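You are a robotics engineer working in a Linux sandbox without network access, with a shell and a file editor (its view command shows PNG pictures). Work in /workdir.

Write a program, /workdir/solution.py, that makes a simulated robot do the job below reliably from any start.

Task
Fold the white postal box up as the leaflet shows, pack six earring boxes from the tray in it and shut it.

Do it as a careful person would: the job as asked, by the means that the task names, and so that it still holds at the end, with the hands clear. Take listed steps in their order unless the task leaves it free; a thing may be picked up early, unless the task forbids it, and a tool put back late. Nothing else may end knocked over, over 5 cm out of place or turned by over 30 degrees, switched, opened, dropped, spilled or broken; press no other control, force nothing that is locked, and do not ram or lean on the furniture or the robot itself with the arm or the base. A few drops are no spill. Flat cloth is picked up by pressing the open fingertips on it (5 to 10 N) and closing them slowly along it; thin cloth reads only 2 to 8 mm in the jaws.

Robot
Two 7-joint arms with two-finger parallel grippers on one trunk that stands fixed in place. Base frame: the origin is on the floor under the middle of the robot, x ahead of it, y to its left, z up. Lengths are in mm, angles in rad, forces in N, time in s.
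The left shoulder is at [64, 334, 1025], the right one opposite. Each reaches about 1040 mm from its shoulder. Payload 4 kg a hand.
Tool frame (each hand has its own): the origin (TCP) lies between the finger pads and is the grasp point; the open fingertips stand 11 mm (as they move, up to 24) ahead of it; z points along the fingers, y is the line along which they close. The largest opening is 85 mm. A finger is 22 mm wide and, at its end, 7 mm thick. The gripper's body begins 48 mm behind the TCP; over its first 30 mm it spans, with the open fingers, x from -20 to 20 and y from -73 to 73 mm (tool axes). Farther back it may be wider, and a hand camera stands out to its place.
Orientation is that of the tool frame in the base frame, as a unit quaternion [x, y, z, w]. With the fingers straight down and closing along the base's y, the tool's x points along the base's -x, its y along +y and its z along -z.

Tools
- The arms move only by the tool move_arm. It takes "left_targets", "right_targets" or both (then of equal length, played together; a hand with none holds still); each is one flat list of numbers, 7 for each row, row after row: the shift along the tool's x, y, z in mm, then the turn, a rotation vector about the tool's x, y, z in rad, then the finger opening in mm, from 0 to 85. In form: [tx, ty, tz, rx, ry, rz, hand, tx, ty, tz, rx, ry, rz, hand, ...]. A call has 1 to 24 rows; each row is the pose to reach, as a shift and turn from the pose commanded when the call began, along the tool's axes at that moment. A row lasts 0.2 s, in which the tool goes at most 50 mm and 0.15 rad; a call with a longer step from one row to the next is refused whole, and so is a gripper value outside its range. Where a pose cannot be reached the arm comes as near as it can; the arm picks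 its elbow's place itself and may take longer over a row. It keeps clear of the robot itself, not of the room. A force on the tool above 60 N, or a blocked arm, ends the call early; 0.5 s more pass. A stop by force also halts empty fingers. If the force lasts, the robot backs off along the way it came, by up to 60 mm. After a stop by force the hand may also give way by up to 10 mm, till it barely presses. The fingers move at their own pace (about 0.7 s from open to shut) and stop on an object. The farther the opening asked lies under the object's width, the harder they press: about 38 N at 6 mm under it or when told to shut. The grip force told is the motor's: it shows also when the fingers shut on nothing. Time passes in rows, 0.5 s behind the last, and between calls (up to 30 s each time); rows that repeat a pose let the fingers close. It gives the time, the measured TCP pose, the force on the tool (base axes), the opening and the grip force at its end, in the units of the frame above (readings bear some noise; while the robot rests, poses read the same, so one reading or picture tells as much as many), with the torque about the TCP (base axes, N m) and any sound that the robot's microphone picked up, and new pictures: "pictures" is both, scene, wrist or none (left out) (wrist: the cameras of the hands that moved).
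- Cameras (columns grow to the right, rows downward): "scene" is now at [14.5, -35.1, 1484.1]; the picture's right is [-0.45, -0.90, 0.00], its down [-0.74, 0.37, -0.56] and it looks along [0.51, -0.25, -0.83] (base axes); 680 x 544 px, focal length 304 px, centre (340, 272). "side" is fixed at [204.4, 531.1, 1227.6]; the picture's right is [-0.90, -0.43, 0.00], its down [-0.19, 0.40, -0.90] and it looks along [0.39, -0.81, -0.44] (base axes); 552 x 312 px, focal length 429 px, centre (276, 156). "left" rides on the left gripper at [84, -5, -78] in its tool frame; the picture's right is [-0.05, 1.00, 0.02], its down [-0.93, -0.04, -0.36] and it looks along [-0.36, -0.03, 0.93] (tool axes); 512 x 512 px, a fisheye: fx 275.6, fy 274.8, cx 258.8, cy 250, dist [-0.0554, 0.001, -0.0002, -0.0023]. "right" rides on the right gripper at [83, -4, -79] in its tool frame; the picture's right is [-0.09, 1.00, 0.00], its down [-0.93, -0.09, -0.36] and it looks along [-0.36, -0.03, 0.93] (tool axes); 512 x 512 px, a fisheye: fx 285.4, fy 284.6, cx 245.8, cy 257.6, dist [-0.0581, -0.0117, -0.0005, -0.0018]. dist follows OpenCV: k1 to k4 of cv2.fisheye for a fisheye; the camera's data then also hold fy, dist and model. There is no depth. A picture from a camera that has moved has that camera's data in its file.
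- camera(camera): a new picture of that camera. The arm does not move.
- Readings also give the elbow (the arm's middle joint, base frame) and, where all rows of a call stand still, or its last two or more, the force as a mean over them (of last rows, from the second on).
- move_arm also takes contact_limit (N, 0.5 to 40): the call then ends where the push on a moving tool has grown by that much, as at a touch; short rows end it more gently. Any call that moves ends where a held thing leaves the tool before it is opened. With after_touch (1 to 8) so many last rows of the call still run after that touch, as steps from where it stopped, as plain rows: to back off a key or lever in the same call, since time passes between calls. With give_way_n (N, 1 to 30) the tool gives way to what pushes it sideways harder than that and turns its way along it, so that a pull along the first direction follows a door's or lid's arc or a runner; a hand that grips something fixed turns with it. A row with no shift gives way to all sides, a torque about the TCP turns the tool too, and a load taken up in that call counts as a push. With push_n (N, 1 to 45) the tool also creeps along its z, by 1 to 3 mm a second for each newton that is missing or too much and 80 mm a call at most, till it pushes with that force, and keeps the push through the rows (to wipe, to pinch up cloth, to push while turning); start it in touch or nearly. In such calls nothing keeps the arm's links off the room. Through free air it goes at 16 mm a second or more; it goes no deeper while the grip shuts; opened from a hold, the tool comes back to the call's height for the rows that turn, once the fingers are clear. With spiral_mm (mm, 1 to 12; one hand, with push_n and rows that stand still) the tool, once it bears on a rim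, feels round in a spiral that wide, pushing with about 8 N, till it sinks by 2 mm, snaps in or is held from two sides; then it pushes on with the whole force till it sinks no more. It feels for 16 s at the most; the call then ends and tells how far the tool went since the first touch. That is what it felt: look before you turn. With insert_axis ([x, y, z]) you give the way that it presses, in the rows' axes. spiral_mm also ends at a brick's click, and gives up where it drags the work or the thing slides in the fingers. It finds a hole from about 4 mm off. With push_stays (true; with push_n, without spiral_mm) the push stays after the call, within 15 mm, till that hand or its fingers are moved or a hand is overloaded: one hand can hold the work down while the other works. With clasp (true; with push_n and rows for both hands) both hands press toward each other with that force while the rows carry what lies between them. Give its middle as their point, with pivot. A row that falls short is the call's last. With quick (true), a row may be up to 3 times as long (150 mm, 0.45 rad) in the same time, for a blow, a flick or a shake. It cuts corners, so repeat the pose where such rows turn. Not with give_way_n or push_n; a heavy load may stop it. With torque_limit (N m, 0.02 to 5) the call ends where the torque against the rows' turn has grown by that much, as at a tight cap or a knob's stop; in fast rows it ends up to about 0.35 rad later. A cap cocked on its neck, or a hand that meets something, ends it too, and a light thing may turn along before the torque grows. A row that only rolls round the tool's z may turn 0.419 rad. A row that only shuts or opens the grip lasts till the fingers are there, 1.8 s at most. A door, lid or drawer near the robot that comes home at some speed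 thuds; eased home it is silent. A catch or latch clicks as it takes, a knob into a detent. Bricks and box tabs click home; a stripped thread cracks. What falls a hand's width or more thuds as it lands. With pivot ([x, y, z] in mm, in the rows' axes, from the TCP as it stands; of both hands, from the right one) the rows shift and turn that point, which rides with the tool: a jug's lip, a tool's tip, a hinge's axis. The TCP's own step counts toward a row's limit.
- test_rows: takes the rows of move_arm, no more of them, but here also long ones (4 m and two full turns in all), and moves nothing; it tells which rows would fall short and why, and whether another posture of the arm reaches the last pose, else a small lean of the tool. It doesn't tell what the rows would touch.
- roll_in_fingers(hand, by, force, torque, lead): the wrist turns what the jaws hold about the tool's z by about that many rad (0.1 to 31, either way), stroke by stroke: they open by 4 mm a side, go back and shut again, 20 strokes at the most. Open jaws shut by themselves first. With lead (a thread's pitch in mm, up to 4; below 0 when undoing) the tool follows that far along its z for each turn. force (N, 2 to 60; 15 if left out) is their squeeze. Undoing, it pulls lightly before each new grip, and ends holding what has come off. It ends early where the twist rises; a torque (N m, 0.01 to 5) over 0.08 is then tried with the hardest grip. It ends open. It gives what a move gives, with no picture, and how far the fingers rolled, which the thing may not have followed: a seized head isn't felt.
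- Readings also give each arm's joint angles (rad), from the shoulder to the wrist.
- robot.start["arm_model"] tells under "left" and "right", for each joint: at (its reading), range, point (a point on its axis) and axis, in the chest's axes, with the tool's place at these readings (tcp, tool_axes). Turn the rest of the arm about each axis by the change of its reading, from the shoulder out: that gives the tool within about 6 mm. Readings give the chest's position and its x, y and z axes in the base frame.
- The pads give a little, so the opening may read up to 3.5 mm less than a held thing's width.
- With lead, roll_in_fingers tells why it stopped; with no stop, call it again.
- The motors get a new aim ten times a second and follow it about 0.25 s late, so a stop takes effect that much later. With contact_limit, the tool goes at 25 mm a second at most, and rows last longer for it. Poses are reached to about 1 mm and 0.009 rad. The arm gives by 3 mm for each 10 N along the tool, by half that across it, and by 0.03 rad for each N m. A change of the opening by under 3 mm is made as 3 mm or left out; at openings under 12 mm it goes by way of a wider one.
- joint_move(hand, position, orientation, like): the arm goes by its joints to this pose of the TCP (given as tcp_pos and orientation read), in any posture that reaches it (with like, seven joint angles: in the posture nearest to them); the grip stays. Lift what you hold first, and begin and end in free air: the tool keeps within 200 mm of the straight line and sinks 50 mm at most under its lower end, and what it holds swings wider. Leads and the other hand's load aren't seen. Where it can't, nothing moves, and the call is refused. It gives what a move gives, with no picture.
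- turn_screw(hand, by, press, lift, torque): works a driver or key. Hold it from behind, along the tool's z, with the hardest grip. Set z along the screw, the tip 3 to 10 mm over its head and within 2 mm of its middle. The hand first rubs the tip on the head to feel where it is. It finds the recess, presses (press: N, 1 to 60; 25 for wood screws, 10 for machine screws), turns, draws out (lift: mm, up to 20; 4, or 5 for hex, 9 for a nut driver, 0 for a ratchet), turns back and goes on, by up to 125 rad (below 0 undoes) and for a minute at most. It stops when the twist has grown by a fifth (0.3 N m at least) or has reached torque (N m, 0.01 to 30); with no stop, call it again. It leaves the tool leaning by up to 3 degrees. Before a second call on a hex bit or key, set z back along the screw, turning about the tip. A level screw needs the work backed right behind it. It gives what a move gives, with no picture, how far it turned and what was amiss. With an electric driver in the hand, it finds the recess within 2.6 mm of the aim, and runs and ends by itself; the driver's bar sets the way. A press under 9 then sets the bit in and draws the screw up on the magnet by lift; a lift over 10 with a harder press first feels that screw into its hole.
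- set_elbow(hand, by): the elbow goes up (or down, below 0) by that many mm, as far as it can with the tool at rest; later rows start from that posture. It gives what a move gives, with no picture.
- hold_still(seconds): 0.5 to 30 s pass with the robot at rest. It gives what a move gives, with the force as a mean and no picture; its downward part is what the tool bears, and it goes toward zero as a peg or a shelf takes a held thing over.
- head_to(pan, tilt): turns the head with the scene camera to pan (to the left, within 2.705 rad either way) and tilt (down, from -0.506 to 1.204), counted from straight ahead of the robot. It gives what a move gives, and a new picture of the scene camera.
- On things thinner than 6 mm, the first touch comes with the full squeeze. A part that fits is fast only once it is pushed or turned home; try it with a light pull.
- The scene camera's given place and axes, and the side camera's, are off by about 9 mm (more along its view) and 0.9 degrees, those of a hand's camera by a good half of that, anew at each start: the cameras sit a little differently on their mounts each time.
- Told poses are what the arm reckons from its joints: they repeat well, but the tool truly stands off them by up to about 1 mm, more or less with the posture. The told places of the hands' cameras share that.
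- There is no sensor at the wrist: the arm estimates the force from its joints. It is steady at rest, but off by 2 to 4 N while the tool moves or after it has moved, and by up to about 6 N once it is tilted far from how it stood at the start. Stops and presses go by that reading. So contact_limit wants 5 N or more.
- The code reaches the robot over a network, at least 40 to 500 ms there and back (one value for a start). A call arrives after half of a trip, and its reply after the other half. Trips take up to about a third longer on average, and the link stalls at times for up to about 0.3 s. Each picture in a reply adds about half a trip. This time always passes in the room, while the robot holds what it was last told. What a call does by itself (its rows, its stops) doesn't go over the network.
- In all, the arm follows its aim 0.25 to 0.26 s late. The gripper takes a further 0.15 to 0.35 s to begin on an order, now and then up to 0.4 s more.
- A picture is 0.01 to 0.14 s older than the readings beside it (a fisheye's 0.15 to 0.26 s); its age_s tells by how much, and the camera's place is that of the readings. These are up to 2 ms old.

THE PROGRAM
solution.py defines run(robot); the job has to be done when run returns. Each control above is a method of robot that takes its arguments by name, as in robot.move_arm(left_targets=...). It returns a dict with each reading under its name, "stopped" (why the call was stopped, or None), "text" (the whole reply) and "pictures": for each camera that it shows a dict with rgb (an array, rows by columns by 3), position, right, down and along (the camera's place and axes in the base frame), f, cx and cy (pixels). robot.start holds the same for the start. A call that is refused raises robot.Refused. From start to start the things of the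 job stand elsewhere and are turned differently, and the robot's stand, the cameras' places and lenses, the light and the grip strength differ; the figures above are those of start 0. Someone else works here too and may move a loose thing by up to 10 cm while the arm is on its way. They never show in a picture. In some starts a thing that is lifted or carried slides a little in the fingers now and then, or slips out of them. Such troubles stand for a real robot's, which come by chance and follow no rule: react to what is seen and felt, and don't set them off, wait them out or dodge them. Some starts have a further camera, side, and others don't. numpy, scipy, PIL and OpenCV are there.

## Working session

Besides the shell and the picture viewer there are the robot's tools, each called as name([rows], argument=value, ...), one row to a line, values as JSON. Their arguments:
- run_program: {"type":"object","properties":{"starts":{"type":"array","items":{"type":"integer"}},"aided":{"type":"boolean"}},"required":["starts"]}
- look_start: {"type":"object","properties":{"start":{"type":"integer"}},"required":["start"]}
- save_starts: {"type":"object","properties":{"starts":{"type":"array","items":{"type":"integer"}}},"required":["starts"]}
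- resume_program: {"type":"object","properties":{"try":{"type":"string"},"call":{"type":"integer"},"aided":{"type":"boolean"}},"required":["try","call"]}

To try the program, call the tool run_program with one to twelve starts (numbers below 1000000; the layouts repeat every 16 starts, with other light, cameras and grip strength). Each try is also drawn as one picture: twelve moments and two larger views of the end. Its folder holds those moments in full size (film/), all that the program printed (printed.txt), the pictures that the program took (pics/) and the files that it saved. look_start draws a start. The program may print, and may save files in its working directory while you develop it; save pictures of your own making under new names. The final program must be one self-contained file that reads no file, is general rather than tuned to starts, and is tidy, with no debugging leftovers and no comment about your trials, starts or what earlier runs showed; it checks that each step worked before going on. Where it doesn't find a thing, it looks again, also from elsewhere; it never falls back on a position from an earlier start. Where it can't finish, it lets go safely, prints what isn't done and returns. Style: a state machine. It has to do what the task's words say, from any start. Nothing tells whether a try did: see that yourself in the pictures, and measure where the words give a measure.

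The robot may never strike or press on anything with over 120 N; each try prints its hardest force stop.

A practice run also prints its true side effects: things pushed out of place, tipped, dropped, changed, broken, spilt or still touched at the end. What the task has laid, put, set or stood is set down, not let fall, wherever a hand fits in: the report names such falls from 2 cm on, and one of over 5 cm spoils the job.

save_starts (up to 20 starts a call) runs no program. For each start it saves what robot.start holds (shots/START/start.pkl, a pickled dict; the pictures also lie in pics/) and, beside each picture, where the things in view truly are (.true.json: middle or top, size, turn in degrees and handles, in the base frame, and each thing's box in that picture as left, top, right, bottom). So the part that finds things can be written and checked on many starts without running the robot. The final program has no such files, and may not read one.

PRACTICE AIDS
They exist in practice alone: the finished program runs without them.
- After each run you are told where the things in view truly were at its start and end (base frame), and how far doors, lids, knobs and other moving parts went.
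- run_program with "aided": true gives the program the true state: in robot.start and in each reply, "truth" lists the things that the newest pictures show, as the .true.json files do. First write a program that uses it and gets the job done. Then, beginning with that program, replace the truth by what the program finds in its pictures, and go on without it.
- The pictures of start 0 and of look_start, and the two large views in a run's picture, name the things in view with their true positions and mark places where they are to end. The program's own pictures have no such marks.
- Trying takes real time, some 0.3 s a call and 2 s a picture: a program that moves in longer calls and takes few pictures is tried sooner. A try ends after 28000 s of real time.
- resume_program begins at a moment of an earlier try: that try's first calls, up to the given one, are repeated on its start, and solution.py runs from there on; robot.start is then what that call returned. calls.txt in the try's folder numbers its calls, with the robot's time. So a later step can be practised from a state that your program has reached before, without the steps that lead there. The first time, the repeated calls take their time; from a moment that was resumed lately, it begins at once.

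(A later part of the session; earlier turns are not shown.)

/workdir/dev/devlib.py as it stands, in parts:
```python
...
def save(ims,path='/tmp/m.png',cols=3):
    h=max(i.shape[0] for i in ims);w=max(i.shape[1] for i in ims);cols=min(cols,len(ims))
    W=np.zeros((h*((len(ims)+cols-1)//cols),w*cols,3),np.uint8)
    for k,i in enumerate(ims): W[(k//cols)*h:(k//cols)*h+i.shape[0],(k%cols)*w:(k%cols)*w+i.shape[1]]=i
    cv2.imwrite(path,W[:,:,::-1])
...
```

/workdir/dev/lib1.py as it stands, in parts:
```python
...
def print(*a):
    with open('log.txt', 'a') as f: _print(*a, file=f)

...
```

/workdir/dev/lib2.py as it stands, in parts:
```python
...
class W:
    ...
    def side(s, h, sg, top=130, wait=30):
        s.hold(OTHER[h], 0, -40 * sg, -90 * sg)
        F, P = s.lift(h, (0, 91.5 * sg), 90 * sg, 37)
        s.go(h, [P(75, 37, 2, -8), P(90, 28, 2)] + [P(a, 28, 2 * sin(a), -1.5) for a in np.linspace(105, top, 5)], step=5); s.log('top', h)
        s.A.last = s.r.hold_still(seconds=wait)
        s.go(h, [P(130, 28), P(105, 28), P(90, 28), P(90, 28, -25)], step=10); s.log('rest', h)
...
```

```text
truly, at the end (base frame, mm): white postal box middle [452.0, -58.0, 747.0], turned 0.0 degrees; earring box middle [400.0, -29.0, 756.0], turned -90.0 degrees; white postal box inside top [452.0, -57.0, 748.0], turned 0.0 degrees; earring box middle [501.0, -29.0, 756.0], turned 91.0 degrees; earring box middle [400.0, -76.0, 756.0], turned -180.0 degrees; earring box middle [501.0, -75.0, 756.0], turned 180.0 degrees; earring box middle [451.0, -82.0, 756.0], turned 90.0 degrees; earring box middle [452.0, -26.0, 756.0], turned 0.0 degrees; white postal box lid middle [452.0, -51.0, 784.0], turned to 93.5 degrees (shut 90.0, open 0.0); white postal box wall top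 middle [452.0, -124.0, 784.0], turned to 87.5 degrees (shut 90.0, open 0.0); white postal box lid flap middle [452.0, -116.0, 770.0], turned to 85.4 degrees (shut 90.0, open 0.0); white postal box left lid wing middle [366.0, -54.0, 771.0], turned to 95.3 degrees (shut 90.0, open 0.0); white postal box back wall middle [452.0, 12.0, 766.0], turned to 86.2 degrees (shut 90.0, open 0.0); white postal box inner wall middle [452.0, -120.0, 766.0], turned to 91.4 degrees (shut 90.0, open 0.0); white postal box left side middle [360.0, -58.0, 766.0], turned to 90.3 degrees (shut 90.0, open 0.0); white postal box left back ear middle [381.0, 6.0, 765.0], turned to 92.4 degrees (shut 90.0, open 0.0)
truly, parts that move: white postal box left side turns from 90 (shut) to 0 (open) degrees: 0 at the start, 0 to 159.2 on the way, 90.3 at the end; white postal box left front ear turns from 90 (shut) to 0 (open) degrees: 0 at the start, -75.1 to 160.3 on the way, 89.5 at the end; white postal box left back ear turns from 90 (shut) to 0 (open) degrees: 0 at the start, -75 to 166.2 on the way, 92.4 at the end; white postal box front wall turns from 90 (shut) to 0 (open) degrees: -0 at the start, -0 to 91.5 on the way, 89.1 at the end; white postal box back wall turns from 90 (shut) to 0 (open) degrees: -0 at the start, -0.1 to 91 on the way, 86.2 at the end; white postal box wall top turns from 90 (shut) to 0 (open) degrees: -0 at the start, -0 to 98.6 on the way, 87.5 at the end; white postal box inner wall turns from 90 (shut) to 0 (open) degrees: 0 at the start, 0 to 105.9 on the way, 91.4 at the end; white postal box left lid wing turns from 90 (shut) to 0 (open) degrees: 0 at the start, 0 to 160 on the way, 95.3 at the end
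fold_second_side: something is in the way of the right hand
fold_second_side: something is in the way of the right hand
fold_second_side: a hand does not get to its place
The box is folded, packed with six earring boxes and shut.

start 318: the program ran to its end; ended at 1170 s after 606 calls; force stops 0; side effects: none; picture: runs/079_start318/film.png
truly, at the start (base frame, mm): white postal box middle [431.0, 70.0, 749.0], turned -57.0 degrees; earring box middle [553.0, -133.0, 759.0], turned -147.0 degrees; white postal box inside top [432.0, 71.0, 750.0], turned -57.0 degrees; earring box middle [458.0, -270.0, 759.0], turned 30.0 degrees; earring box middle [585.0, -209.0, 759.0], turned 160.0 degrees; earring box middle [518.0, -235.0, 759.0], turned -124.0 degrees; earring box middle [494.0, -180.0, 759.0], turned -149.0 degrees; earring box middle [435.0, -201.0, 759.0], turned 177.0 degrees; white postal box front wall middle [357.0, 22.0, 749.0], turned to -0.0 degrees (shut 90.0, open 0.0); white postal box wall top middle [339.0, 11.0, 749.0], turned to -0.0 degrees (shut 90.0, open 0.0); white postal box inner wall middle [321.0, -1.0, 749.0], turned to 0.0 degrees (shut 90.0, open 0.0); white postal box left front ear middle [297.0, 114.0, 749.0], turned to 0.0 degrees (shut 90.0, open 0.0); white postal box left side middle [371.0, 162.0, 749.0], turned to 0.0 degrees (shut 90.0, open 0.0); white postal box right front ear middle [416.0, -70.0, 749.0], turned to 0.0 degrees (shut 90.0, open 0.0); white postal box right side middle [490.0, -23.0, 749.0], turned to 0.0 degrees (shut 90.0, open 0.0); white postal box back wall middle [505.0, 117.0, 749.0], turned to -0.0 degrees (shut 90.0, open 0.0)
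truly, at the end (base frame, mm): white postal box middle [441.0, -19.0, 749.0], turned 0.0 degrees; earring box middle [391.0, 8.0, 758.0], turned -180.0 degrees; white postal box inside top [441.0, -18.0, 750.0], turned 0.0 degrees; earring box middle [490.0, 9.0, 758.0], turned -180.0 degrees; earring box middle [390.0, -35.0, 758.0], turned -180.0 degrees; earring box middle [491.0, -37.0, 758.0], turned -180.0 degrees; earring box middle [440.0, -43.0, 758.0], turned 91.0 degrees; earring box middle [439.0, 13.0, 758.0], turned -89.0 degrees; white postal box lid middle [441.0, -12.0, 785.0], turned to 94.4 degrees (shut 90.0, open 0.0); white postal box wall top middle [441.0, -86.0, 786.0], turned to 87.1 degrees (shut 90.0, open 0.0); white postal box lid flap middle [441.0, -77.0, 769.0], turned to 84.7 degrees (shut 90.0, open 0.0); white postal box inner wall middle [441.0, -82.0, 768.0], turned to 91.8 degrees (shut 90.0, open 0.0); white postal box right lid wing middle [526.0, -14.0, 771.0], turned to 95.5 degrees (shut 90.0, open 0.0); white postal box front wall middle [441.0, -89.0, 767.0], turned to 89.1 degrees (shut 90.0, open 0.0); white postal box back wall middle [440.0, 51.0, 767.0], turned to 86.5 degrees (shut 90.0, open 0.0); white postal box right side middle [533.0, -19.0, 767.0], turned to 89.1 degrees (shut 90.0, open 0.0)
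truly, parts that move: white postal box front wall turns from 90 (shut) to 0 (open) degrees: -0 at the start, -0 to 91.6 on the way, 89.1 at the end; white postal box wall top turns from 90 (shut) to 0 (open) degrees: -0 at the start, -0 to 98.6 on the way, 87.1 at the end; white postal box inner wall turns from 90 (shut) to 0 (open) degrees: 0 at the start, 0 to 109 on the way, 91.8 at the end; white postal box left front ear turns from 90 (shut) to 0 (open) degrees: 0 at the start, -70.2 to 157.1 on the way, 89.5 at the end; white postal box left side turns from 90 (shut) to 0 (open) degrees: 0 at the start, 0 to 157.7 on the way, 90.1 at the end; white postal box right front ear turns from 90 (shut) to 0 (open) degrees: 0 at the start, -38.1 to 160.9 on the way, 89.4 at the end; white postal box right side turns from 90 (shut) to 0 (open) degrees: 0 at the start, 0 to 148.7 on the way, 89.1 at the end; white postal box back wall turns from 90 (shut) to 0 (open) degrees: -0 at the start, -0.1 to 91.2 on the way, 86.5 at the end
pick_case: the earring box has moved
The box is folded, packed with six earring boxes and shut.

start 319: the program ran to its end; ended at 1243 s after 587 calls; force stops 0; side effects: none; picture: runs/079_start319/film.png
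truly, at the start (base frame, mm): white postal box middle [435.0, 22.0, 749.0], turned -40.0 degrees; earring box middle [477.0, -218.0, 760.0], turned 115.0 degrees; white postal box inside top [436.0, 23.0, 751.0], turned -40.0 degrees; earring box middle [611.0, -289.0, 760.0], turned 38.0 degrees; earring box middle [532.0, -298.0, 760.0], turned 164.0 degrees; earring box middle [467.0, -283.0, 760.0], turned -119.0 degrees; earring box middle [546.0, -224.0, 760.0], turned -74.0 degrees; earring box middle [608.0, -222.0, 760.0], turned -31.0 degrees; white postal box back wall middle [491.0, 90.0, 749.0], turned to -0.0 degrees (shut 90.0, open 0.0); white postal box left side middle [350.0, 92.0, 749.0], turned to 0.0 degrees (shut 90.0, open 0.0); white postal box left back ear middle [406.0, 159.0, 749.0], turned to 0.0 degrees (shut 90.0, open 0.0); white postal box right side middle [520.0, -48.0, 749.0], turned to 0.0 degrees (shut 90.0, open 0.0); white postal box right back ear middle [575.0, 19.0, 749.0], turned to 0.0 degrees (shut 90.0, open 0.0); white postal box front wall middle [379.0, -46.0, 749.0], turned to -0.0 degrees (shut 90.0, open 0.0); white postal box lid middle [543.0, 153.0, 749.0], turned to -0.0 degrees (shut 90.0, open 0.0); white postal box wall top middle [365.0, -62.0, 749.0], turned to -0.0 degrees (shut 90.0, open 0.0)
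truly, at the end (base frame, mm): white postal box middle [449.0, -50.0, 749.0], turned -1.0 degrees; earring box middle [399.0, -21.0, 759.0], turned 89.0 degrees; white postal box inside top [449.0, -49.0, 751.0], turned -1.0 degrees; earring box middle [499.0, -22.0, 759.0], turned -92.0 degrees; earring box middle [397.0, -66.0, 759.0], turned -91.0 degrees; earring box middle [497.0, -69.0, 759.0], turned -2.0 degrees; earring box middle [448.0, -76.0, 759.0], turned -91.0 degrees; earring box middle [447.0, -20.0, 759.0], turned -92.0 degrees; white postal box lid middle [449.0, -43.0, 786.0], turned to 93.7 degrees (shut 90.0, open 0.0); white postal box wall top middle [448.0, -116.0, 786.0], turned to 91.1 degrees (shut 90.0, open 0.0); white postal box lid flap middle [448.0, -108.0, 772.0], turned to 85.2 degrees (shut 90.0, open 0.0); white postal box back wall middle [451.0, 20.0, 768.0], turned to 86.3 degrees (shut 90.0, open 0.0); white postal box left lid wing middle [364.0, -44.0, 773.0], turned to 96.4 degrees (shut 90.0, open 0.0); white postal box inner wall middle [448.0, -113.0, 768.0], turned to 87.8 degrees (shut 90.0, open 0.0); white postal box right lid wing middle [535.0, -47.0, 773.0], turned to 95.8 degrees (shut 90.0, open 0.0); white postal box front wall middle [448.0, -120.0, 768.0], turned to 89.2 degrees (shut 90.0, open 0.0)
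truly, parts that move: white postal box back wall turns from 90 (shut) to 0 (open) degrees: -0 at the start, -0.1 to 91.1 on the way, 86.3 at the end; white postal box left side turns from 90 (shut) to 0 (open) degrees: 0 at the start, 0 to 155.9 on the way, 90.9 at the end; white postal box left back ear turns from 90 (shut) to 0 (open) degrees: 0 at the start, -64.2 to 166.9 on the way, 98 at the end; white postal box right side turns from 90 (shut) to 0 (open) degrees: 0 at the start, 0 to 153.9 on the way, 90.3 at the end; white postal box right back ear turns from 90 (shut) to 0 (open) degrees: 0 at the start, -57.5 to 166.5 on the way, 98.9 at the end; white postal box front wall turns from 90 (shut) to 0 (open) degrees: -0 at the start, -0 to 91.7 on the way, 89.2 at the end; white postal box lid turns from 90 (shut) to 0 (open) degrees: -0 at the start, -0 to 93.7 on the way, 93.7 at the end; white postal box wall top turns from 90 (shut) to 0 (open) degrees: -0 at the start, -0 to 98.6 on the way, 91.1 at the end
The box is folded, packed with six earring boxes and shut.

start 328: the program ran to its end; ended at 1103 s after 576 calls; force stops 0; side effects: none; picture: runs/079_start328/film.png
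truly, at the start (base frame, mm): white postal box middle [513.0, -67.0, 735.0], turned -105.0 degrees; earring box middle [539.0, -294.0, 746.0], turned -64.0 degrees; white postal box inside top [515.0, -67.0, 737.0], turned -105.0 degrees; earring box middle [672.0, -381.0, 746.0], turned -88.0 degrees; earring box middle [608.0, -366.0, 746.0], turned 10.0 degrees; earring box middle [599.0, -297.0, 746.0], turned 29.0 degrees; earring box middle [693.0, -310.0, 746.0], turned -168.0 degrees; earring box middle [540.0, -363.0, 746.0], turned 76.0 degrees; white postal box inner wall middle [387.0, -34.0, 735.0], turned to 0.0 degrees (shut 90.0, open 0.0); white postal box wall top middle [407.0, -39.0, 735.0], turned to -0.0 degrees (shut 90.0, open 0.0); white postal box front wall middle [428.0, -45.0, 735.0], turned to -0.0 degrees (shut 90.0, open 0.0); tray middle [604.0, -342.0, 739.0], turned -100.0 degrees; white postal box left front ear middle [456.0, 62.0, 735.0], turned to 0.0 degrees (shut 90.0, open 0.0); white postal box right front ear middle [400.0, -151.0, 735.0], turned to 0.0 degrees (shut 90.0, open 0.0); white postal box left side middle [541.0, 40.0, 735.0], turned to 0.0 degrees (shut 90.0, open 0.0); white postal box right side middle [486.0, -173.0, 735.0], turned to 0.0 degrees (shut 90.0, open 0.0)
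truly, at the end (base frame, mm): white postal box middle [459.0, -63.0, 735.0], turned 0.0 degrees; earring box middle [410.0, -32.0, 745.0], turned 179.0 degrees; white postal box inside top [459.0, -61.0, 737.0], turned 0.0 degrees; earring box middle [508.0, -34.0, 745.0], turned 89.0 degrees; earring box middle [409.0, -79.0, 745.0], turned -1.0 degrees; earring box middle [508.0, -80.0, 745.0], turned -1.0 degrees; earring box middle [458.0, -86.0, 745.0], turned -90.0 degrees; earring box middle [459.0, -30.0, 745.0], turned -90.0 degrees; white postal box lid middle [459.0, -55.0, 773.0], turned to 93.1 degrees (shut 90.0, open 0.0); white postal box wall top middle [459.0, -129.0, 772.0], turned to 89.6 degrees (shut 90.0, open 0.0); white postal box lid flap middle [459.0, -120.0, 759.0], turned to 85.8 degrees (shut 90.0, open 0.0); white postal box inner wall middle [459.0, -125.0, 754.0], turned to 89.3 degrees (shut 90.0, open 0.0); white postal box left lid wing middle [373.0, -57.0, 759.0], turned to 95.3 degrees (shut 90.0, open 0.0); white postal box front wall middle [458.0, -132.0, 754.0], turned to 89.1 degrees (shut 90.0, open 0.0); white postal box back wall middle [459.0, 8.0, 754.0], turned to 86.4 degrees (shut 90.0, open 0.0); white postal box left side middle [367.0, -62.0, 754.0], turned to 90.0 degrees (shut 90.0, open 0.0)
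truly, parts that move: white postal box inner wall turns from 90 (shut) to 0 (open) degrees: 0 at the start, 0 to 105.3 on the way, 89.3 at the end; white postal box wall top turns from 90 (shut) to 0 (open) degrees: -0 at the start, -0 to 98.3 on the way, 89.6 at the end; white postal box front wall turns from 90 (shut) to 0 (open) degrees: -0 at the start, -0 to 91.7 on the way, 89.1 at the end; white postal box left front ear turns from 90 (shut) to 0 (open) degrees: 0 at the start, -66.9 to 162.1 on the way, 89.5 at the end; white postal box right front ear turns from 90 (shut) to 0 (open) degrees: 0 at the start, -45.3 to 157.7 on the way, 89.4 at the end; white postal box left side turns from 90 (shut) to 0 (open) degrees: 0 at the start, 0 to 156.8 on the way, 90 at the end; white postal box right side turns from 90 (shut) to 0 (open) degrees: 0 at the start, 0 to 150.6 on the way, 89.2 at the end; white postal box left back ear turns from 90 (shut) to 0 (open) degrees: 0 at the start, -66.8 to 164.8 on the way, 97.6 at the end
The box is folded, packed with six earring boxes and shut.

start 329: the program ran to its end; ended at 1097 s after 584 calls; force stops 0; side effects: none; picture: runs/079_start329/film.png
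truly, at the start (base frame, mm): white postal box middle [399.0, -124.0, 739.0], turned -85.0 degrees; earring box middle [609.0, -399.0, 749.0], turned -91.0 degrees; white postal box inside top [401.0, -124.0, 740.0], turned -85.0 degrees; earring box middle [536.0, -335.0, 749.0], turned -132.0 degrees; earring box middle [605.0, -335.0, 749.0], turned 27.0 degrees; earring box middle [534.0, -401.0, 749.0], turned -85.0 degrees; earring box middle [456.0, -336.0, 749.0], turned -53.0 degrees; earring box middle [473.0, -401.0, 749.0], turned -110.0 degrees; white postal box left side middle [390.0, -14.0, 739.0], turned to 0.0 degrees (shut 90.0, open 0.0); white postal box left front ear middle [302.0, -22.0, 739.0], turned to 0.0 degrees (shut 90.0, open 0.0); white postal box left back ear middle [477.0, -8.0, 739.0], turned to 0.0 degrees (shut 90.0, open 0.0); white postal box front wall middle [312.0, -132.0, 739.0], turned to -0.0 degrees (shut 90.0, open 0.0); white postal box wall top middle [290.0, -134.0, 739.0], turned to -0.0 degrees (shut 90.0, open 0.0); white postal box back wall middle [487.0, -117.0, 739.0], turned to -0.0 degrees (shut 90.0, open 0.0); white postal box inner wall middle [269.0, -135.0, 739.0], turned to -0.0 degrees (shut 90.0, open 0.0); white postal box left lid wing middle [563.0, -9.0, 739.0], turned to 0.0 degrees (shut 90.0, open 0.0)
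truly, at the end (base frame, mm): white postal box middle [445.0, -97.0, 739.0], turned -1.0 degrees; earring box middle [394.0, -67.0, 748.0], turned -2.0 degrees; white postal box inside top [445.0, -95.0, 740.0], turned -1.0 degrees; earring box middle [495.0, -70.0, 748.0], turned 179.0 degrees; earring box middle [394.0, -114.0, 748.0], turned -91.0 degrees; earring box middle [495.0, -115.0, 748.0], turned 179.0 degrees; earring box middle [445.0, -122.0, 748.0], turned 0.0 degrees; earring box middle [445.0, -65.0, 748.0], turned -91.0 degrees; white postal box lid middle [445.0, -90.0, 776.0], turned to 93.5 degrees (shut 90.0, open 0.0); white postal box wall top middle [444.0, -163.0, 776.0], turned to 88.4 degrees (shut 90.0, open 0.0); white postal box lid flap middle [444.0, -155.0, 761.0], turned to 85.5 degrees (shut 90.0, open 0.0); white postal box right lid wing middle [531.0, -93.0, 762.0], turned to 94.6 degrees (shut 90.0, open 0.0); white postal box back wall middle [446.0, -27.0, 757.0], turned to 86.4 degrees (shut 90.0, open 0.0); white postal box inner wall middle [444.0, -159.0, 758.0], turned to 90.5 degrees (shut 90.0, open 0.0); white postal box right side middle [537.0, -98.0, 757.0], turned to 88.9 degrees (shut 90.0, open 0.0); white postal box front wall middle [444.0, -166.0, 757.0], turned to 89.1 degrees (shut 90.0, open 0.0)
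truly, parts that move: white postal box left side turns from 90 (shut) to 0 (open) degrees: 0 at the start, 0 to 157.1 on the way, 89.8 at the end; white postal box left front ear turns from 90 (shut) to 0 (open) degrees: 0 at the start, -68.1 to 160 on the way, 89.4 at the end; white postal box left back ear turns from 90 (shut) to 0 (open) degrees: 0 at the start, -68.1 to 168.8 on the way, 100.4 at the end; white postal box front wall turns from 90 (shut) to 0 (open) degrees: -0 at the start, -0 to 91.7 on the way, 89.1 at the end; white postal box wall top turns from 90 (shut) to 0 (open) degrees: -0 at the start, -0 to 98.6 on the way, 88.4 at the end; white postal box back wall turns from 90 (shut) to 0 (open) degrees: -0 at the start, -0.1 to 91.2 on the way, 86.4 at the end; white postal box inner wall turns from 90 (shut) to 0 (open) degrees: -0 at the start, -0 to 109.2 on the way, 90.5 at the end; white postal box left lid wing turns from 90 (shut) to 0 (open) degrees: 0 at the start, 0 to 161.6 on the way, 96.5 at the end
The box is folded, packed with six earring boxes and shut.

start 330: the program ran to its end; ended at 1098 s after 575 calls; force stops 0; side effects: none; picture: runs/079_start330/film.png
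truly, at the start (base frame, mm): white postal box middle [464.0, -1.0, 736.0], turned -97.0 degrees; earring box middle [616.0, -268.0, 746.0], turned 30.0 degrees; white postal box inside top [465.0, -1.0, 737.0], turned -97.0 degrees; earring box middle [453.0, -209.0, 746.0], turned -98.0 degrees; earring box middle [524.0, -275.0, 746.0], turned -109.0 degrees; earring box middle [456.0, -270.0, 746.0], turned 163.0 degrees; earring box middle [545.0, -211.0, 746.0], turned 162.0 degrees; earring box middle [621.0, -201.0, 746.0], turned 23.0 degrees; white postal box front wall middle [376.0, 10.0, 736.0], turned to -0.0 degrees (shut 90.0, open 0.0); white postal box wall top middle [355.0, 12.0, 736.0], turned to -0.0 degrees (shut 90.0, open 0.0); white postal box inner wall middle [333.0, 15.0, 736.0], turned to 0.0 degrees (shut 90.0, open 0.0); white postal box left front ear middle [389.0, 119.0, 736.0], turned to 0.0 degrees (shut 90.0, open 0.0); white postal box right front ear middle [362.0, -99.0, 736.0], turned to 0.0 degrees (shut 90.0, open 0.0); white postal box left side middle [477.0, 108.0, 736.0], turned to 0.0 degrees (shut 90.0, open 0.0); white postal box right side middle [450.0, -111.0, 736.0], turned to 0.0 degrees (shut 90.0, open 0.0); white postal box back wall middle [551.0, -12.0, 736.0], turned to -0.0 degrees (shut 90.0, open 0.0)
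truly, at the end (base frame, mm): white postal box middle [454.0, -37.0, 736.0], turned 1.0 degrees; earring box middle [403.0, -9.0, 745.0], turned 90.0 degrees; white postal box inside top [454.0, -35.0, 737.0], turned 1.0 degrees; earring box middle [504.0, -8.0, 745.0], turned -89.0 degrees; earring box middle [403.0, -54.0, 745.0], turned -89.0 degrees; earring box middle [502.0, -53.0, 745.0], turned -89.0 degrees; earring box middle [452.0, -62.0, 745.0], turned 2.0 degrees; earring box middle [454.0, -5.0, 745.0], turned -179.0 degrees; white postal box lid middle [454.0, -30.0, 773.0], turned to 93.8 degrees (shut 90.0, open 0.0); white postal box wall top middle [455.0, -103.0, 773.0], turned to 88.9 degrees (shut 90.0, open 0.0); white postal box left lid wing middle [368.0, -33.0, 759.0], turned to 96.5 degrees (shut 90.0, open 0.0); white postal box lid flap middle [454.0, -95.0, 758.0], turned to 85.3 degrees (shut 90.0, open 0.0); white postal box inner wall middle [455.0, -99.0, 755.0], turned to 90.1 degrees (shut 90.0, open 0.0); white postal box left side middle [362.0, -38.0, 755.0], turned to 89.9 degrees (shut 90.0, open 0.0); white postal box front wall middle [455.0, -106.0, 755.0], turned to 89.1 degrees (shut 90.0, open 0.0); white postal box back wall middle [453.0, 33.0, 755.0], turned to 86.4 degrees (shut 90.0, open 0.0)
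truly, parts that move: white postal box front wall turns from 90 (shut) to 0 (open) degrees: -0 at the start, -0 to 91.6 on the way, 89.1 at the end; white postal box wall top turns from 90 (shut) to 0 (open) degrees: -0 at the start, -0 to 98.6 on the way, 88.9 at the end; white postal box inner wall turns from 90 (shut) to 0 (open) degrees: 0 at the start, 0 to 100.9 on the way, 90.1 at the end; white postal box left front ear turns from 90 (shut) to 0 (open) degrees: 0 at the start, -68 to 161.5 on the way, 89.4 at the end; white postal box right front ear turns from 90 (shut) to 0 (open) degrees: 0 at the start, -27.9 to 157.5 on the way, 89.4 at the end; white postal box left side turns from 90 (shut) to 0 (open) degrees: 0 at the start, 0 to 157.1 on the way, 89.9 at the end; white postal box right side turns from 90 (shut) to 0 (open) degrees: 0 at the start, 0 to 146.3 on the way, 88.8 at the end; white postal box back wall turns from 90 (shut) to 0 (open) degrees: -0 at the start, -0.1 to 91.2 on the way, 86.4 at the end
The box is folded, packed with six earring boxes and shut.

start 331: the program ran to its end; ended at 1296 s after 603 calls; force stops 0; side effects: none; picture: runs/079_start331/film.png
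truly, at the start (base frame, mm): white postal box middle [438.0, -64.0, 737.0], turned -100.0 degrees; earring box middle [524.0, -306.0, 747.0], turned 114.0 degrees; white postal box inside top [440.0, -64.0, 738.0], turned -100.0 degrees; earring box middle [584.0, -312.0, 747.0], turned 103.0 degrees; earring box middle [441.0, -307.0, 747.0], turned -178.0 degrees; earring box middle [519.0, -384.0, 747.0], turned 54.0 degrees; earring box middle [454.0, -374.0, 747.0], turned -73.0 degrees; earring box middle [591.0, -388.0, 747.0], turned -140.0 degrees; white postal box front wall middle [352.0, -48.0, 737.0], turned to -0.0 degrees (shut 90.0, open 0.0); white postal box wall top middle [330.0, -44.0, 737.0], turned to -0.0 degrees (shut 90.0, open 0.0); white postal box inner wall middle [309.0, -41.0, 737.0], turned to 0.0 degrees (shut 90.0, open 0.0); white postal box left front ear middle [370.0, 60.0, 737.0], turned to 0.0 degrees (shut 90.0, open 0.0); white postal box left side middle [457.0, 45.0, 737.0], turned to 0.0 degrees (shut 90.0, open 0.0); white postal box right front ear middle [331.0, -156.0, 737.0], turned to 0.0 degrees (shut 90.0, open 0.0); white postal box back wall middle [524.0, -79.0, 737.0], turned to -0.0 degrees (shut 90.0, open 0.0); white postal box right side middle [418.0, -172.0, 737.0], turned to 0.0 degrees (shut 90.0, open 0.0)
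truly, at the end (base frame, mm): white postal box middle [452.0, -93.0, 737.0], turned 1.0 degrees; earring box middle [402.0, -66.0, 746.0], turned 91.0 degrees; white postal box inside top [452.0, -91.0, 738.0], turned 1.0 degrees; earring box middle [501.0, -63.0, 746.0], turned -88.0 degrees; earring box middle [403.0, -111.0, 746.0], turned -179.0 degrees; earring box middle [502.0, -108.0, 746.0], turned 2.0 degrees; earring box middle [452.0, -116.0, 746.0], turned -177.0 degrees; earring box middle [450.0, -60.0, 746.0], turned -178.0 degrees; white postal box lid middle [451.0, -86.0, 774.0], turned to 93.5 degrees (shut 90.0, open 0.0); white postal box wall top middle [453.0, -159.0, 774.0], turned to 88.5 degrees (shut 90.0, open 0.0); white postal box lid flap middle [453.0, -151.0, 759.0], turned to 85.7 degrees (shut 90.0, open 0.0); white postal box right lid wing middle [537.0, -86.0, 760.0], turned to 95.1 degrees (shut 90.0, open 0.0); white postal box back wall middle [450.0, -23.0, 756.0], turned to 86.8 degrees (shut 90.0, open 0.0); white postal box inner wall middle [453.0, -155.0, 756.0], turned to 90.4 degrees (shut 90.0, open 0.0); white postal box right side middle [543.0, -91.0, 756.0], turned to 88.9 degrees (shut 90.0, open 0.0); white postal box front wall middle [453.0, -162.0, 756.0], turned to 89.1 degrees (shut 90.0, open 0.0)
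truly, parts that move: white postal box front wall turns from 90 (shut) to 0 (open) degrees: -0 at the start, -0 to 91.5 on the way, 89.1 at the end; white postal box wall top turns from 90 (shut) to 0 (open) degrees: -0 at the start, -0 to 98.5 on the way, 88.5 at the end; white postal box inner wall turns from 90 (shut) to 0 (open) degrees: 0 at the start, 0 to 105.1 on the way, 90.4 at the end; white postal box left front ear turns from 90 (shut) to 0 (open) degrees: 0 at the start, -68.1 to 157.8 on the way, 89.4 at the end; white postal box left side turns from 90 (shut) to 0 (open) degrees: 0 at the start, 0 to 157.1 on the way, 89.9 at the end; white postal box right front ear turns from 90 (shut) to 0 (open) degrees: 0 at the start, -31.1 to 158.7 on the way, 89.4 at the end; white postal box back wall turns from 90 (shut) to 0 (open) degrees: -0 at the start, -0.1 to 91.1 on the way, 86.8 at the end; white postal box right side turns from 90 (shut) to 0 (open) degrees: 0 at the start, 0 to 147 on the way, 88.9 at the end
pick_case: the earring box is not between the fingers
The box is folded, packed with six earring boxes and shut.
```

```bash
cd /workdir/runs; ls 079_start312/pics | grep png | tail -42 | sed 's/.png//; s/_right/r/; s/_scene/S/; s/_left/l/' | tr '\n' ' '; echo; grep -n camera 079_start312/calls.txt | tail -42 | awk '{print $1}' | cut -d: -f2 | tr '\n' ' '; echo;  ls 079_start317/pics | grep png | head -42 | sed 's/.png//; s/_right/r/; s/_scene/S/; s/_left/l/' | tr '\n' ' '; echo; sed -n 60,175p 079_start317/calls.txt | awk '{printf "%s:%s:%s ", $1,$2,substr($4,1,4)}'
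```

```text
436r 449r 452r 457r 467r 479r 483r 488r 498r 510r 513r 519r 529r 541r 544r 549r 562S 564S 567r 572r 575S 577S 580r 585r 588S 590S 593r 596r 598S 600S 601S 603S 604S 606S 607S 609S 612r 617r 620S 622S 625r 629r 
342 346 349 354 363 375 378 382 391 403 406 411 421 433 436 441 451 463 466 471 481 493 496 501 515 518 523 528 531 536 541 544 547 551 554 557 560 563 568 573 576 580 
000l 000r 000S 000_side 004S 006S 011l 015l 019l 029r 033r 037r 045S 046S 048S 053r 078l 081S 083S 087l 104S 106S 107S 109S 113l 129S 131S 132S 134S 138l 165S 167S 168S 170S 174l 194r 197S 199S 203l 237r 239S 241S 
60:127.8:hold 61:127.8:came 62:133.3:move 63:134.3:head 64:135.4:hold 65:135.5:came 66:139.5:move 67:141.2:move 68:142.2:hold 69:142.3:came 70:143.5:move 71:144.2:move 72:145.5:move 73:147.1:move 74:148.6:move 75:154.5:move 76:161.3:move 77:162.1:move 78:163.8:move 79:169.2:move 80:171.6:move 81:176.0:join 82:177.1:head 83:178.2:hold 84:178.2:came 85:179.9:head 86:181.0:hold 87:181.0:came 88:185.1:move 89:186.8:move 90:187.8:hold 91:187.9:came 92:189.2:move 93:190.5:move 94:192.0:move 95:193.6:move 96:198.9:move 97:206.1:move 98:206.8:move 99:207.8:move 100:209.7:move 101:216.3:move 102:218.6:move 103:222.9:join 104:224.0:head 105:225.1:hold 106:225.1:came 107:226.9:head 108:228.0:hold 109:228.0:came 110:231.3:move 111:232.2:move 112:233.3:hold 113:233.3:came 114:234.7:move 115:235.4:move 116:236.7:move 117:238.3:move 118:239.8:move 119:245.2:move 120:252.1:move 121:253.8:move 122:254.5:move 123:256.3:move 124:259.6:move 125:263.4:move 126:267.1:move 127:277.7:hold 128:280.4:move 129:281.3:move 130:282.1:move 131:282.8:move 132:284.6:move 133:290.4:move 134:292.8:move 135:296.6:join 136:297.7:head 137:298.8:hold 138:298.8:came 139:300.5:head 140:301.8:hold 141:301.8:came 142:305.9:move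 143:307.6:move 144:308.6:hold 145:308.7:came 146:310.0:move 147:310.7:move 148:312.1:move 149:313.6:move 150:315.2:move 151:320.5:move 152:326.5:move 153:328.1:move 154:329.6:move 155:333.1:move 156:343.8:hold 157:345.8:move 158:347.5:move 159:351.0:move 160:351.7:move 161:356.9:move 162:357.9:hold 163:358.0:came 164:362.6:move 165:363.7:head 166:364.8:hold 167:364.8:came 168:368.2:move 169:369.3:move 170:370.6:hold 171:370.6:came 172:371.9:move 173:372.7:move 174:373.9:move 175:375.5:move 
```

```bash
cat > /workdir/dev/pm.py <<'E'
#!/usr/bin/env python3
"""pm.py RUN n... [RUN n...] -> /tmp/m.png (pictures of pics/)"""
import sys, glob
sys.path=[p for p in sys.path if not p.endswith('/dev')]
from PIL import Image, ImageDraw
items=[];run=None
for a in sys.argv[1:]:
    if '_' in a: run=a
    else: items.append((run,int(a)))
C=min(4,len(items))
W=Image.new('RGB',(C*380,((len(items)+C-1)//C)*320))
for i,(run,n) in enumerate(items):
    f=glob.glob(f'/workdir/runs/{run}/pics/{n:03d}_*.png')[0]
    im=Image.open(f).convert('RGB')
    im=(im.crop((20,40,492,438)) if 'scene' not in f else im.crop((180,80,560,400))).resize((380,320))
    ImageDraw.Draw(im).text((4,4),f'{run} {n}',fill='yellow')
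    W.paste(im,(380*(i%C),320*(i//C)))
W.save('/tmp/m.png')
E
cd /tmp && python3 /workdir/dev/pm.py 079_start312 567 572 585 629 079_start317 48 83 106 131 167 87 138 194
```

```text
(no output)
```

View /tmp/m.png

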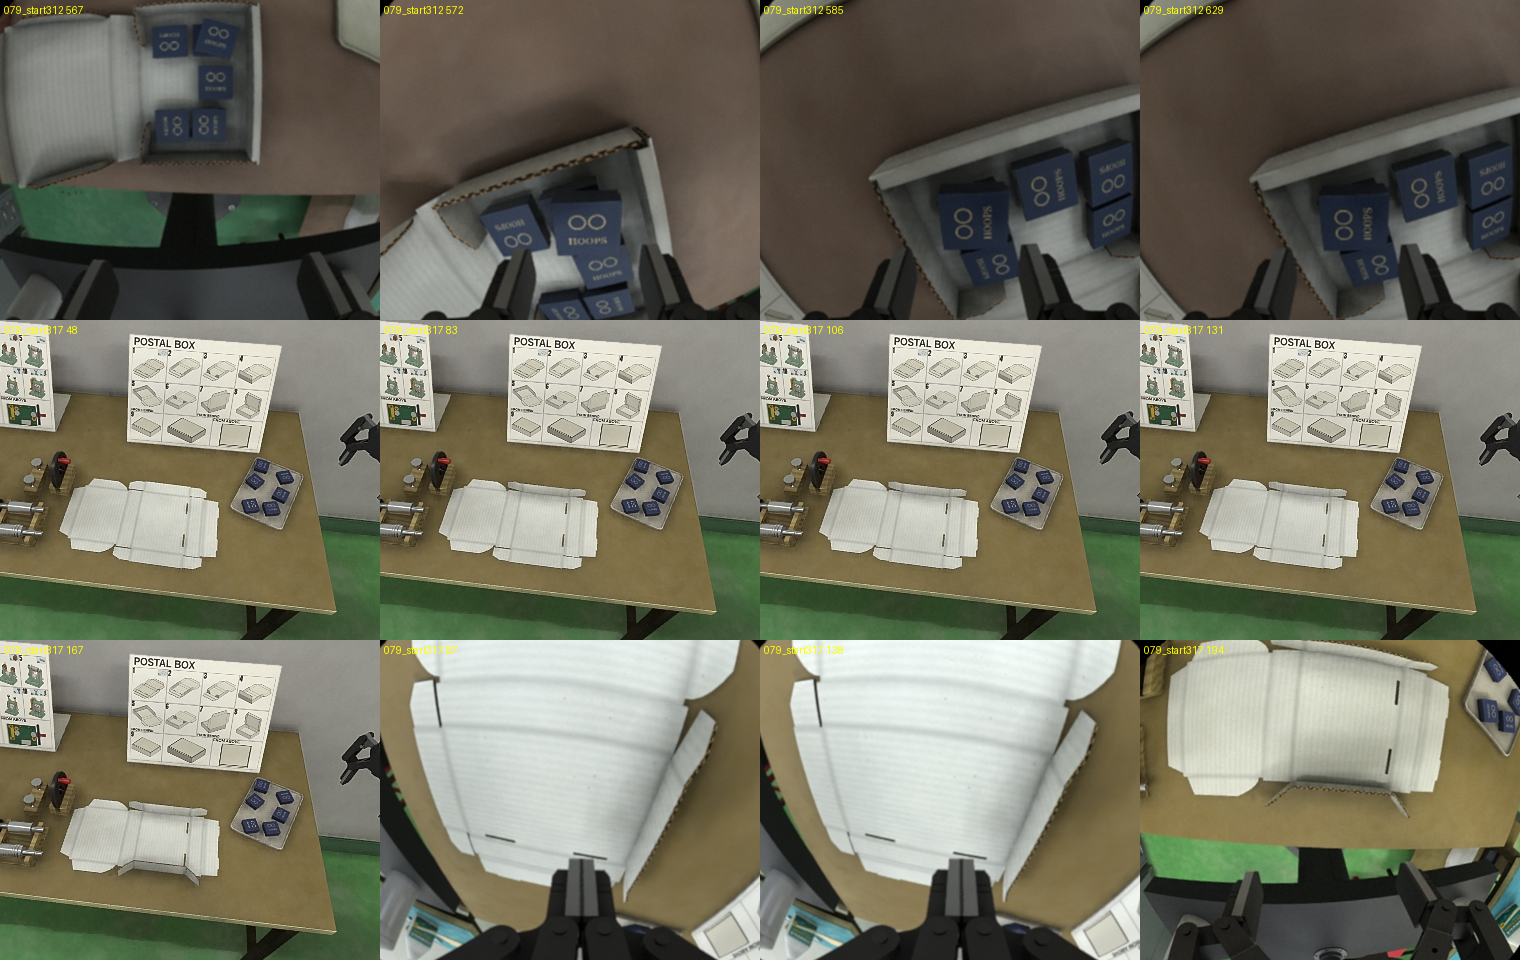

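```bash
cd /workdir/dev && ./build.py --stop fold_front_ears --maxt 8 && cat lg.sh && cat devlib.py && cat sv.py
```

```text
#!/bin/bash
# lg.sh RUNPREFIX [grep pattern] [width] [from call] [to call]
cd /workdir/runs
for d in $(ls -d $1 $1_* 2>/dev/null | sort -V); do echo "== $d"; awk -v a=${4:-0} -v b=${5:-99999} '{if (match($0,/#[0-9]+/)) n=substr($0,RSTART+1,RLENGTH-1)+0; if (n>=a && n<=b) print}' $d/log.txt | grep -E "${2:-.}" | sed -E 's/ t=[0-9]+//; s/\.0\b//g; s/\[ +/[/g; s/ +/ /g; s/\. /  /g; s/\.\]/]/g; s/ +/ /g' | cut -c1-${3:-170}; done
import pickle, json, time
for f in ('p0_head','p1_model','p2_vision','p3_search','p3_t_cases'): exec(open(f'/workdir/dev/{f}.py').read())
np.set_printoptions(suppress=True, precision=2, linewidth=200)
def view_of(reply, name, mount=None):
    solids=[]
    for h in HANDS:
        solids+=hand_solids(np.array(reply[h+'_tcp_pos']),Rotation.from_quat(reply[h+'_orientation']).as_matrix(),reply[h+'_finger_gap'],None if h==name else reply[h+'_elbow'])
    return View(reply['pictures'][name],name,mount,solids)
def draw(box, view, s=2, panels=None):
    im=cv2.resize(view.rgb.astype(np.uint8),None,fx=s,fy=s,interpolation=cv2.INTER_CUBIC)
    for name,flat,px,ac in visible_edges(box,view):
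        seen,real=find_edges(view,px,ac,2.5)
        ok=real&(np.linalg.norm(seen-px,axis=1)<1.5)
        for p,r in zip(px,ok): cv2.circle(im,tuple(int(round((v+0.5)*s-0.5)) for v in p),1,(0,255,0) if r else (255,0,0),-1)
    return im[::-1,::-1] if 'dist' in view.data else im
def save(ims,path='/tmp/m.png',cols=3):
    h=max(i.shape[0] for i in ims);w=max(i.shape[1] for i in ims);cols=min(cols,len(ims))
    W=np.zeros((h*((len(ims)+cols-1)//cols),w*cols,3),np.uint8)
    for k,i in enumerate(ims): W[(k//cols)*h:(k//cols)*h+i.shape[0],(k%cols)*w:(k%cols)*w+i.shape[1]]=i
    cv2.imwrite(path,W[:,:,::-1])
import glob
def views(run):
    out=[]
    with open(f'/workdir/runs/{run}/views.pkl','rb') as f:
        while True:
            try: d=pickle.load(f)
            except EOFError: break
            d['pic']['rgb']=cv2.imdecode(d['pic']['rgb'],1)
            d['view']=View(d['pic'],d['name'],d['mount'],d['hands'])
            out.append(d)
    return out
def states(run):
    return [(int(l.split()[0]),l.split()[1],pickle.loads(bytes.fromhex(l.split()[2]))) for l in open(f'/workdir/runs/{run}/states.txt')]
def survey(i):
    run=('041' if i<8 else '042')+f'_start{i}'
    V=views(run); S=states(run)[-1][2]
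    for d in V: d['view'].remount(S['mounts'][d['name']])
    return V,Box(**S['box'])
SHORT = {'front wall': 'front', 'wall top': 'top', 'inner wall': 'inner', 'back wall': 'back', 'lid flap': 'tuck', 'left lid wing': 'left wing', 'right lid wing': 'right wing'}
def true_values(truth):
    T = {}
    for t in truth or []:
        if t['name'] == 'white postal box': T.update(x=t['centre'][0], y=t['centre'][1], yaw=t['yaw'] + 90)
        elif 'now' in t and t['name'].startswith('white'): T[SHORT.get(t['name'][17:], t['name'][17:])] = t['now']
    return T
"""sv.py RUN n n n ... [RUN n ...] : draw the views at these call numbers (believed angles, pose fitted); -r raw; -s small"""
import sys
exec(open('/workdir/dev/devlib.py').read())
a=[x for x in sys.argv[1:] if not x.startswith('-')]
ims=[]; count=sum(x.isdigit() for x in a)
for x in a:
    if not x.isdigit():
        V=views(x)
        if not count: print(' '.join(f"{d['n']}{d['name'][0]}" for d in V))
        continue
    d=min(V,key=lambda d:abs(d['n']-int(x)))
    s=1.5 if count<3 and '-s' not in sys.argv else 1
    if '-r' in sys.argv:
        im=cv2.resize(d['view'].rgb.astype(np.uint8),None,fx=s,fy=s); im=im[::-1,::-1] if 'dist' in d['pic'] else im
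    else:
        box=Box(**d['box'])
        b,sh=fit_box(box,[d['view']],dict(x=20,y=20,yaw=5))
        print(d['n'],round(sh,2),[float(round(b[k]-box[k],1)) for k in('x','y','yaw')])
        im=draw(b,d['view'],s)
    if d['name']=='scene' and '-f' not in sys.argv:
        c=(d['view'].project(Box(**d['box']).at(70,0,60))*s).astype(int); r=int(110*s)
        im=cv2.resize(im[max(0,c[1]-r):c[1]+r,max(0,c[0]-r):c[0]+r],(int(512*s),)*2,interpolation=cv2.INTER_CUBIC)
    ims.append(im)
if ims: save(ims)
```

run_program(starts=[317], aided=true)

```text
start 317: the program ran to its end; ended at 264 s after 119 calls; force stops 0; side effects: none; picture: runs/080_start317/film.png
truly, at the start (base frame, mm): white postal box middle [483.0, -16.0, 747.0], turned -7.0 degrees; earring box middle [680.0, -316.0, 757.0], turned -23.0 degrees; white postal box inside top [483.0, -14.0, 748.0], turned -7.0 degrees; earring box middle [532.0, -260.0, 757.0], turned -170.0 degrees; earring box middle [638.0, -377.0, 757.0], turned 102.0 degrees; earring box middle [525.0, -316.0, 757.0], turned -83.0 degrees; earring box middle [619.0, -286.0, 757.0], turned 42.0 degrees; earring box middle [572.0, -352.0, 757.0], turned -32.0 degrees; white postal box left side middle [374.0, -2.0, 747.0], turned to 0.0 degrees (shut 90.0, open 0.0); white postal box left front ear middle [363.0, -90.0, 747.0], turned to 0.0 degrees (shut 90.0, open 0.0); white postal box left back ear middle [385.0, 84.0, 747.0], turned to 0.0 degrees (shut 90.0, open 0.0); tray middle [590.0, -321.0, 751.0], turned 61.0 degrees; white postal box front wall middle [472.0, -103.0, 747.0], turned to -0.0 degrees (shut 90.0, open 0.0); white postal box back wall middle [494.0, 71.0, 747.0],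 turned to -0.0 degrees (shut 90.0, open 0.0); white postal box wall top middle [469.0, -125.0, 747.0], turned to -0.0 degrees (shut 90.0, open 0.0); white postal box inner wall middle [466.0, -146.0, 747.0], turned to 0.0 degrees (shut 90.0, open 0.0)
truly, at the end (base frame, mm): white postal box middle [485.0, -19.0, 747.0], turned -6.0 degrees; earring box middle [680.0, -316.0, 757.0], turned -23.0 degrees; white postal box inside top [485.0, -17.0, 748.0], turned -6.0 degrees; earring box middle [532.0, -260.0, 757.0], turned -170.0 degrees; earring box middle [638.0, -377.0, 757.0], turned 102.0 degrees; earring box middle [525.0, -316.0, 757.0], turned -83.0 degrees; earring box middle [619.0, -286.0, 757.0], turned 42.0 degrees; earring box middle [572.0, -352.0, 757.0], turned -32.0 degrees; white postal box left side middle [395.0, -9.0, 766.0], turned to 94.7 degrees (shut 90.0, open 0.0); white postal box left front ear middle [372.0, -90.0, 766.0], turned to -40.6 degrees (shut 90.0, open 0.0); white postal box left back ear middle [390.0, 74.0, 766.0], turned to -40.6 degrees (shut 90.0, open 0.0); white postal box front wall middle [475.0, -106.0, 747.0], turned to 0.0 degrees (shut 90.0, open 0.0); grooved roller middle [429.0, 359.0, 773.0], turned -96.0 degrees; white postal box back wall middle [494.0, 69.0, 747.0], turned to 0.0 degrees (shut 90.0, open 0.0); white postal box wall top middle [473.0, -128.0, 747.0], turned to -0.0 degrees (shut 90.0, open 0.0); white postal box left lid wing middle [403.0, 164.0, 747.0], turned to 0.0 degrees (shut 90.0, open 0.0)
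truly, parts that move: white postal box left side turns from 90 (shut) to 0 (open) degrees: 0 at the start, 0 to 158.2 on the way, 94.7 at the end; white postal box left front ear turns from 90 (shut) to 0 (open) degrees: 0 at the start, -71.8 to 0 on the way, -40.6 at the end; white postal box left back ear turns from 90 (shut) to 0 (open) degrees: 0 at the start, -71.8 to 0 on the way, -40.6 at the end; white postal box front wall turns from 90 (shut) to 0 (open) degrees: -0 at the start, -0 to -0 on the way, 0 at the end; white postal box back wall turns from 90 (shut) to 0 (open) degrees: -0 at the start, -0 to -0 on the way, 0 at the end; white postal box wall top turns from 90 (shut) to 0 (open) degrees: -0 at the start, -0 to -0 on the way, -0 at the end; white postal box inner wall turns from 90 (shut) to 0 (open) degrees: 0 at the start, 0 to 0 on the way, -0 at the end; white postal box left lid wing turns from 90 (shut) to 0 (open) degrees: 0 at the start, 0 to 0 on the way, 0 at the end
fold_second_side: a hand does not get to its place
```

```bash
cd /workdir/dev && ./lg.sh 080 . 260 38 | head -70
```

```text
== 080_start317
#38 side side=right hand=left ERR 0.2,0.2,-0.1
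#42 confirm share=0.89 moved=1.01 ERR 0.2,0.2,-0.1
#46 hold | r [-39.7 39.5 5.7] e=[0 0 0] f=[-3.8 -5.7 41.4] g=0
#50 edge off=0.63 | l [20.5 -140.1 -0.2] e=[5.7 -0 1.8] f=[8.5 -1.8 2.6] g=50
#51 first | l [20.2 -143.6 3.9] e=[0.2 0.4 -1.1] f=[0.7 0.5 0.1] g=49.6 || {y=-15 rs=2.4}
#52 lift | l [21.5 -122.5 29.6] e=[3.8 1.1 0.3] f=[7 0.8 0 ] g=50 || {rs=56.9}
#53 top | l [20.9 -78.8 20.5] e=[7.6 0.1 8.4] f=[8.1 1.2 10.3] g=50.4 || {x=482 rs=141 rbe=-12.2 rfe=-12.2}
#55 rest | l [20.9 -126.3 28.7] e=[0.4 1 -0.9] f=[1.1 2.1 -0.3] g=49.6 || {rs=86.8}
#61 inspect shares=[0.79] angles={rs=85.3 rfe=-12 rbe=-12} ERR 1.5,-0.9,-0 || {y=-14}
#61 STATE name=fold_second_side Q [1.1 0.7 0.6 1.3 -0.4 1.3 -0.5] [0.6 0.2 0.9 1.8 -0.1 1.3 -0.7] ERR -0.4,0.3,0.6
#65 room now=37.2 best=0.25 goal=[450 -40 90] ERR -0.4,0.3,0.6
#65 side side=left hand=right ERR -0.4,0.3,0.6
#69 confirm share=0.89 moved=0.31 ERR -0.4,0.3,0.6
#74 hold | l [39.1 -39.9 5.3] e=[0 0 0] f=[2.1 7.7 39.7] g=0 || {x=483 y=-15}
 #76 note: ['right hand out of reach, approached as far as the arm can: row 13 (row 13: the arm would meet the other arm; short by 10 mm and 0 rad)']
#79 edge off=-1.70 | r [-19.5 137.8 -0.1] e=[-3.2 0.8 1.9] f=[-6.9 0.1 4.2] g=50.4
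#80 first | r [-20.3 143.1 4.8] e=[0.3 -0.5 -0.2] f=[-0.2 -0.2 -1.2] g=50.4 || {y=-16 yaw=84 ls=1.20}
#81 lift | r [-20.1 123.1 30.1] e=[-4.3 0.2 0.8] f=[-8.2 0.2 0.8] g=50.4 || {x=484 ls=55.3}
#82 top | r [-17.7 76.6 17.2] e=[-5.1 2.8 5.1] f=[-9.7 1.3 10.3] g=51.6 || {ls=147.9 lfe=-31.9 lbe=-31.9}
#84 rest | r [-20.5 124.9 30.1] e=[1 -0.7 0.5] f=[-0.4 -0.3 -1.7] g=49.6 || {y=-17 ls=91.5}
 #85 note: ['right hand out of reach, approached as far as the arm can: row 2 (row 2: the arm would meet the other arm; short by 9 mm and 0 rad)']
 #86 note: ['right hand out of reach, approached as far as the arm can: row 1 (row 1: the arm would meet the other arm; short by 24 mm and 0 rad)']
#86 TROUBLE text=a hand does not get to its place ERR -0.5,2.9,-0.6
 at [('fold_second_side', 1245), ('fold_side', 1060), ('inspect', 904), ('rise', 945), ('rise', 727), ('glide', 723)]
#86 STATE name=recover Q [0.8 1 0.7 1.5 -1.1 1.1 -1.2] [0.1 0.9 -1.3 1.8 0.9 1.2 1.4] ERR -0.5,2.9,-0.6
 #87 note: ['right hand out of reach, approached as far as the arm can: row 1 (row 1: the arm would meet the other arm; short by 8 mm and 0 rad)']
 #91 unwind right [-0.6 0.2 -0.6 1.7 0.1 1.3 -1 ] [0.4 0.1 0.6 1.8 -0.1 1.3 -0.8] [0.2 0.2 -0.4]
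#94 found share=0.89 ERR -0.5,2.9,-0.6
#94 STATE name=fold_second_side Q [0.7 0.2 1.1 1.8 -0.2 1.3 -0.6] [0.4 0.1 0.6 1.8 -0.1 1.3 -0.8] ERR -0.5,0.6,-0.2
#97 room now=37.3 best=0.25 goal=[450 -40 90] ERR -0.5,0.6,-0.2
#97 side side=left hand=right ERR -0.5,0.6,-0.2
#101 confirm share=0.86 moved=0.36 ERR -0.5,0.6,-0.2
#106 hold | l [40.1 -40.7 5.5] e=[0 0 0] f=[0.4 6.9 40.2] g=0
#111 top | r [-19.3 72.7 15.6] e=[-1.8 0.7 4.5] f=[-7.7 -1.6 8.5] g=51.2 || {y=-18 ls=154.8 lfe=-57.5 lbe=-57.5}
#113 rest | r [-20 125.2 29.1] e=[0.7 -0.2 -0.5] f=[0.8 0.1 -1 ] g=50 || {x=485 y=-19 ls=94.7 lfe=-40.6 lbe=-40.6}
#119 inspect shares=[0.75] angles={ls=95.3 lfe=-42 lbe=-42} ERR -1.1,2.8,0.1
#119 STATE name=fold_front_ears Q [0.7 0.2 1.1 1.8 -0.2 1.3 -0.7] [0.4 0.4 -0.6 1.7 0.3 1.1 -1.1] ERR 0.4,1.1,0.2
```

```bash
cd /workdir/runs && python3 - <<'E'
import glob,re,collections
for d in sorted(glob.glob('05[127]_*')+glob.glob('072_*')+glob.glob('075_*')):
    st='';out=[];side=[]
    for l in open(d+'/log.txt'):
        m=re.search(r'STATE name=(\w+)',l)
        if m: st=m[1]
        m=re.search(r' side side=(\w+) hand=(\w+)',l)
        if m: side.append(m[1][0]+'/'+m[2][0].upper())
        if 'out of reach' in l:
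            out.append(st+':'+re.search(r"\['?\"?(\w)",l)[1]+':'+','.join(x[-12:]+'-'+y for x,y in re.findall(r'\(row \d+: ([^;]*); short by (\d+)',l)))
        if 'STATE name=fold_front_ears' in l: q=re.search(r'Q (.*\])',l)[1]
    print(d[:3],d[9:],side,out)
E
```

```text
Traceback (most recent call last):
  File "<stdin>", line 11, in <module>
TypeError: 'NoneType' object is not subscriptable
```

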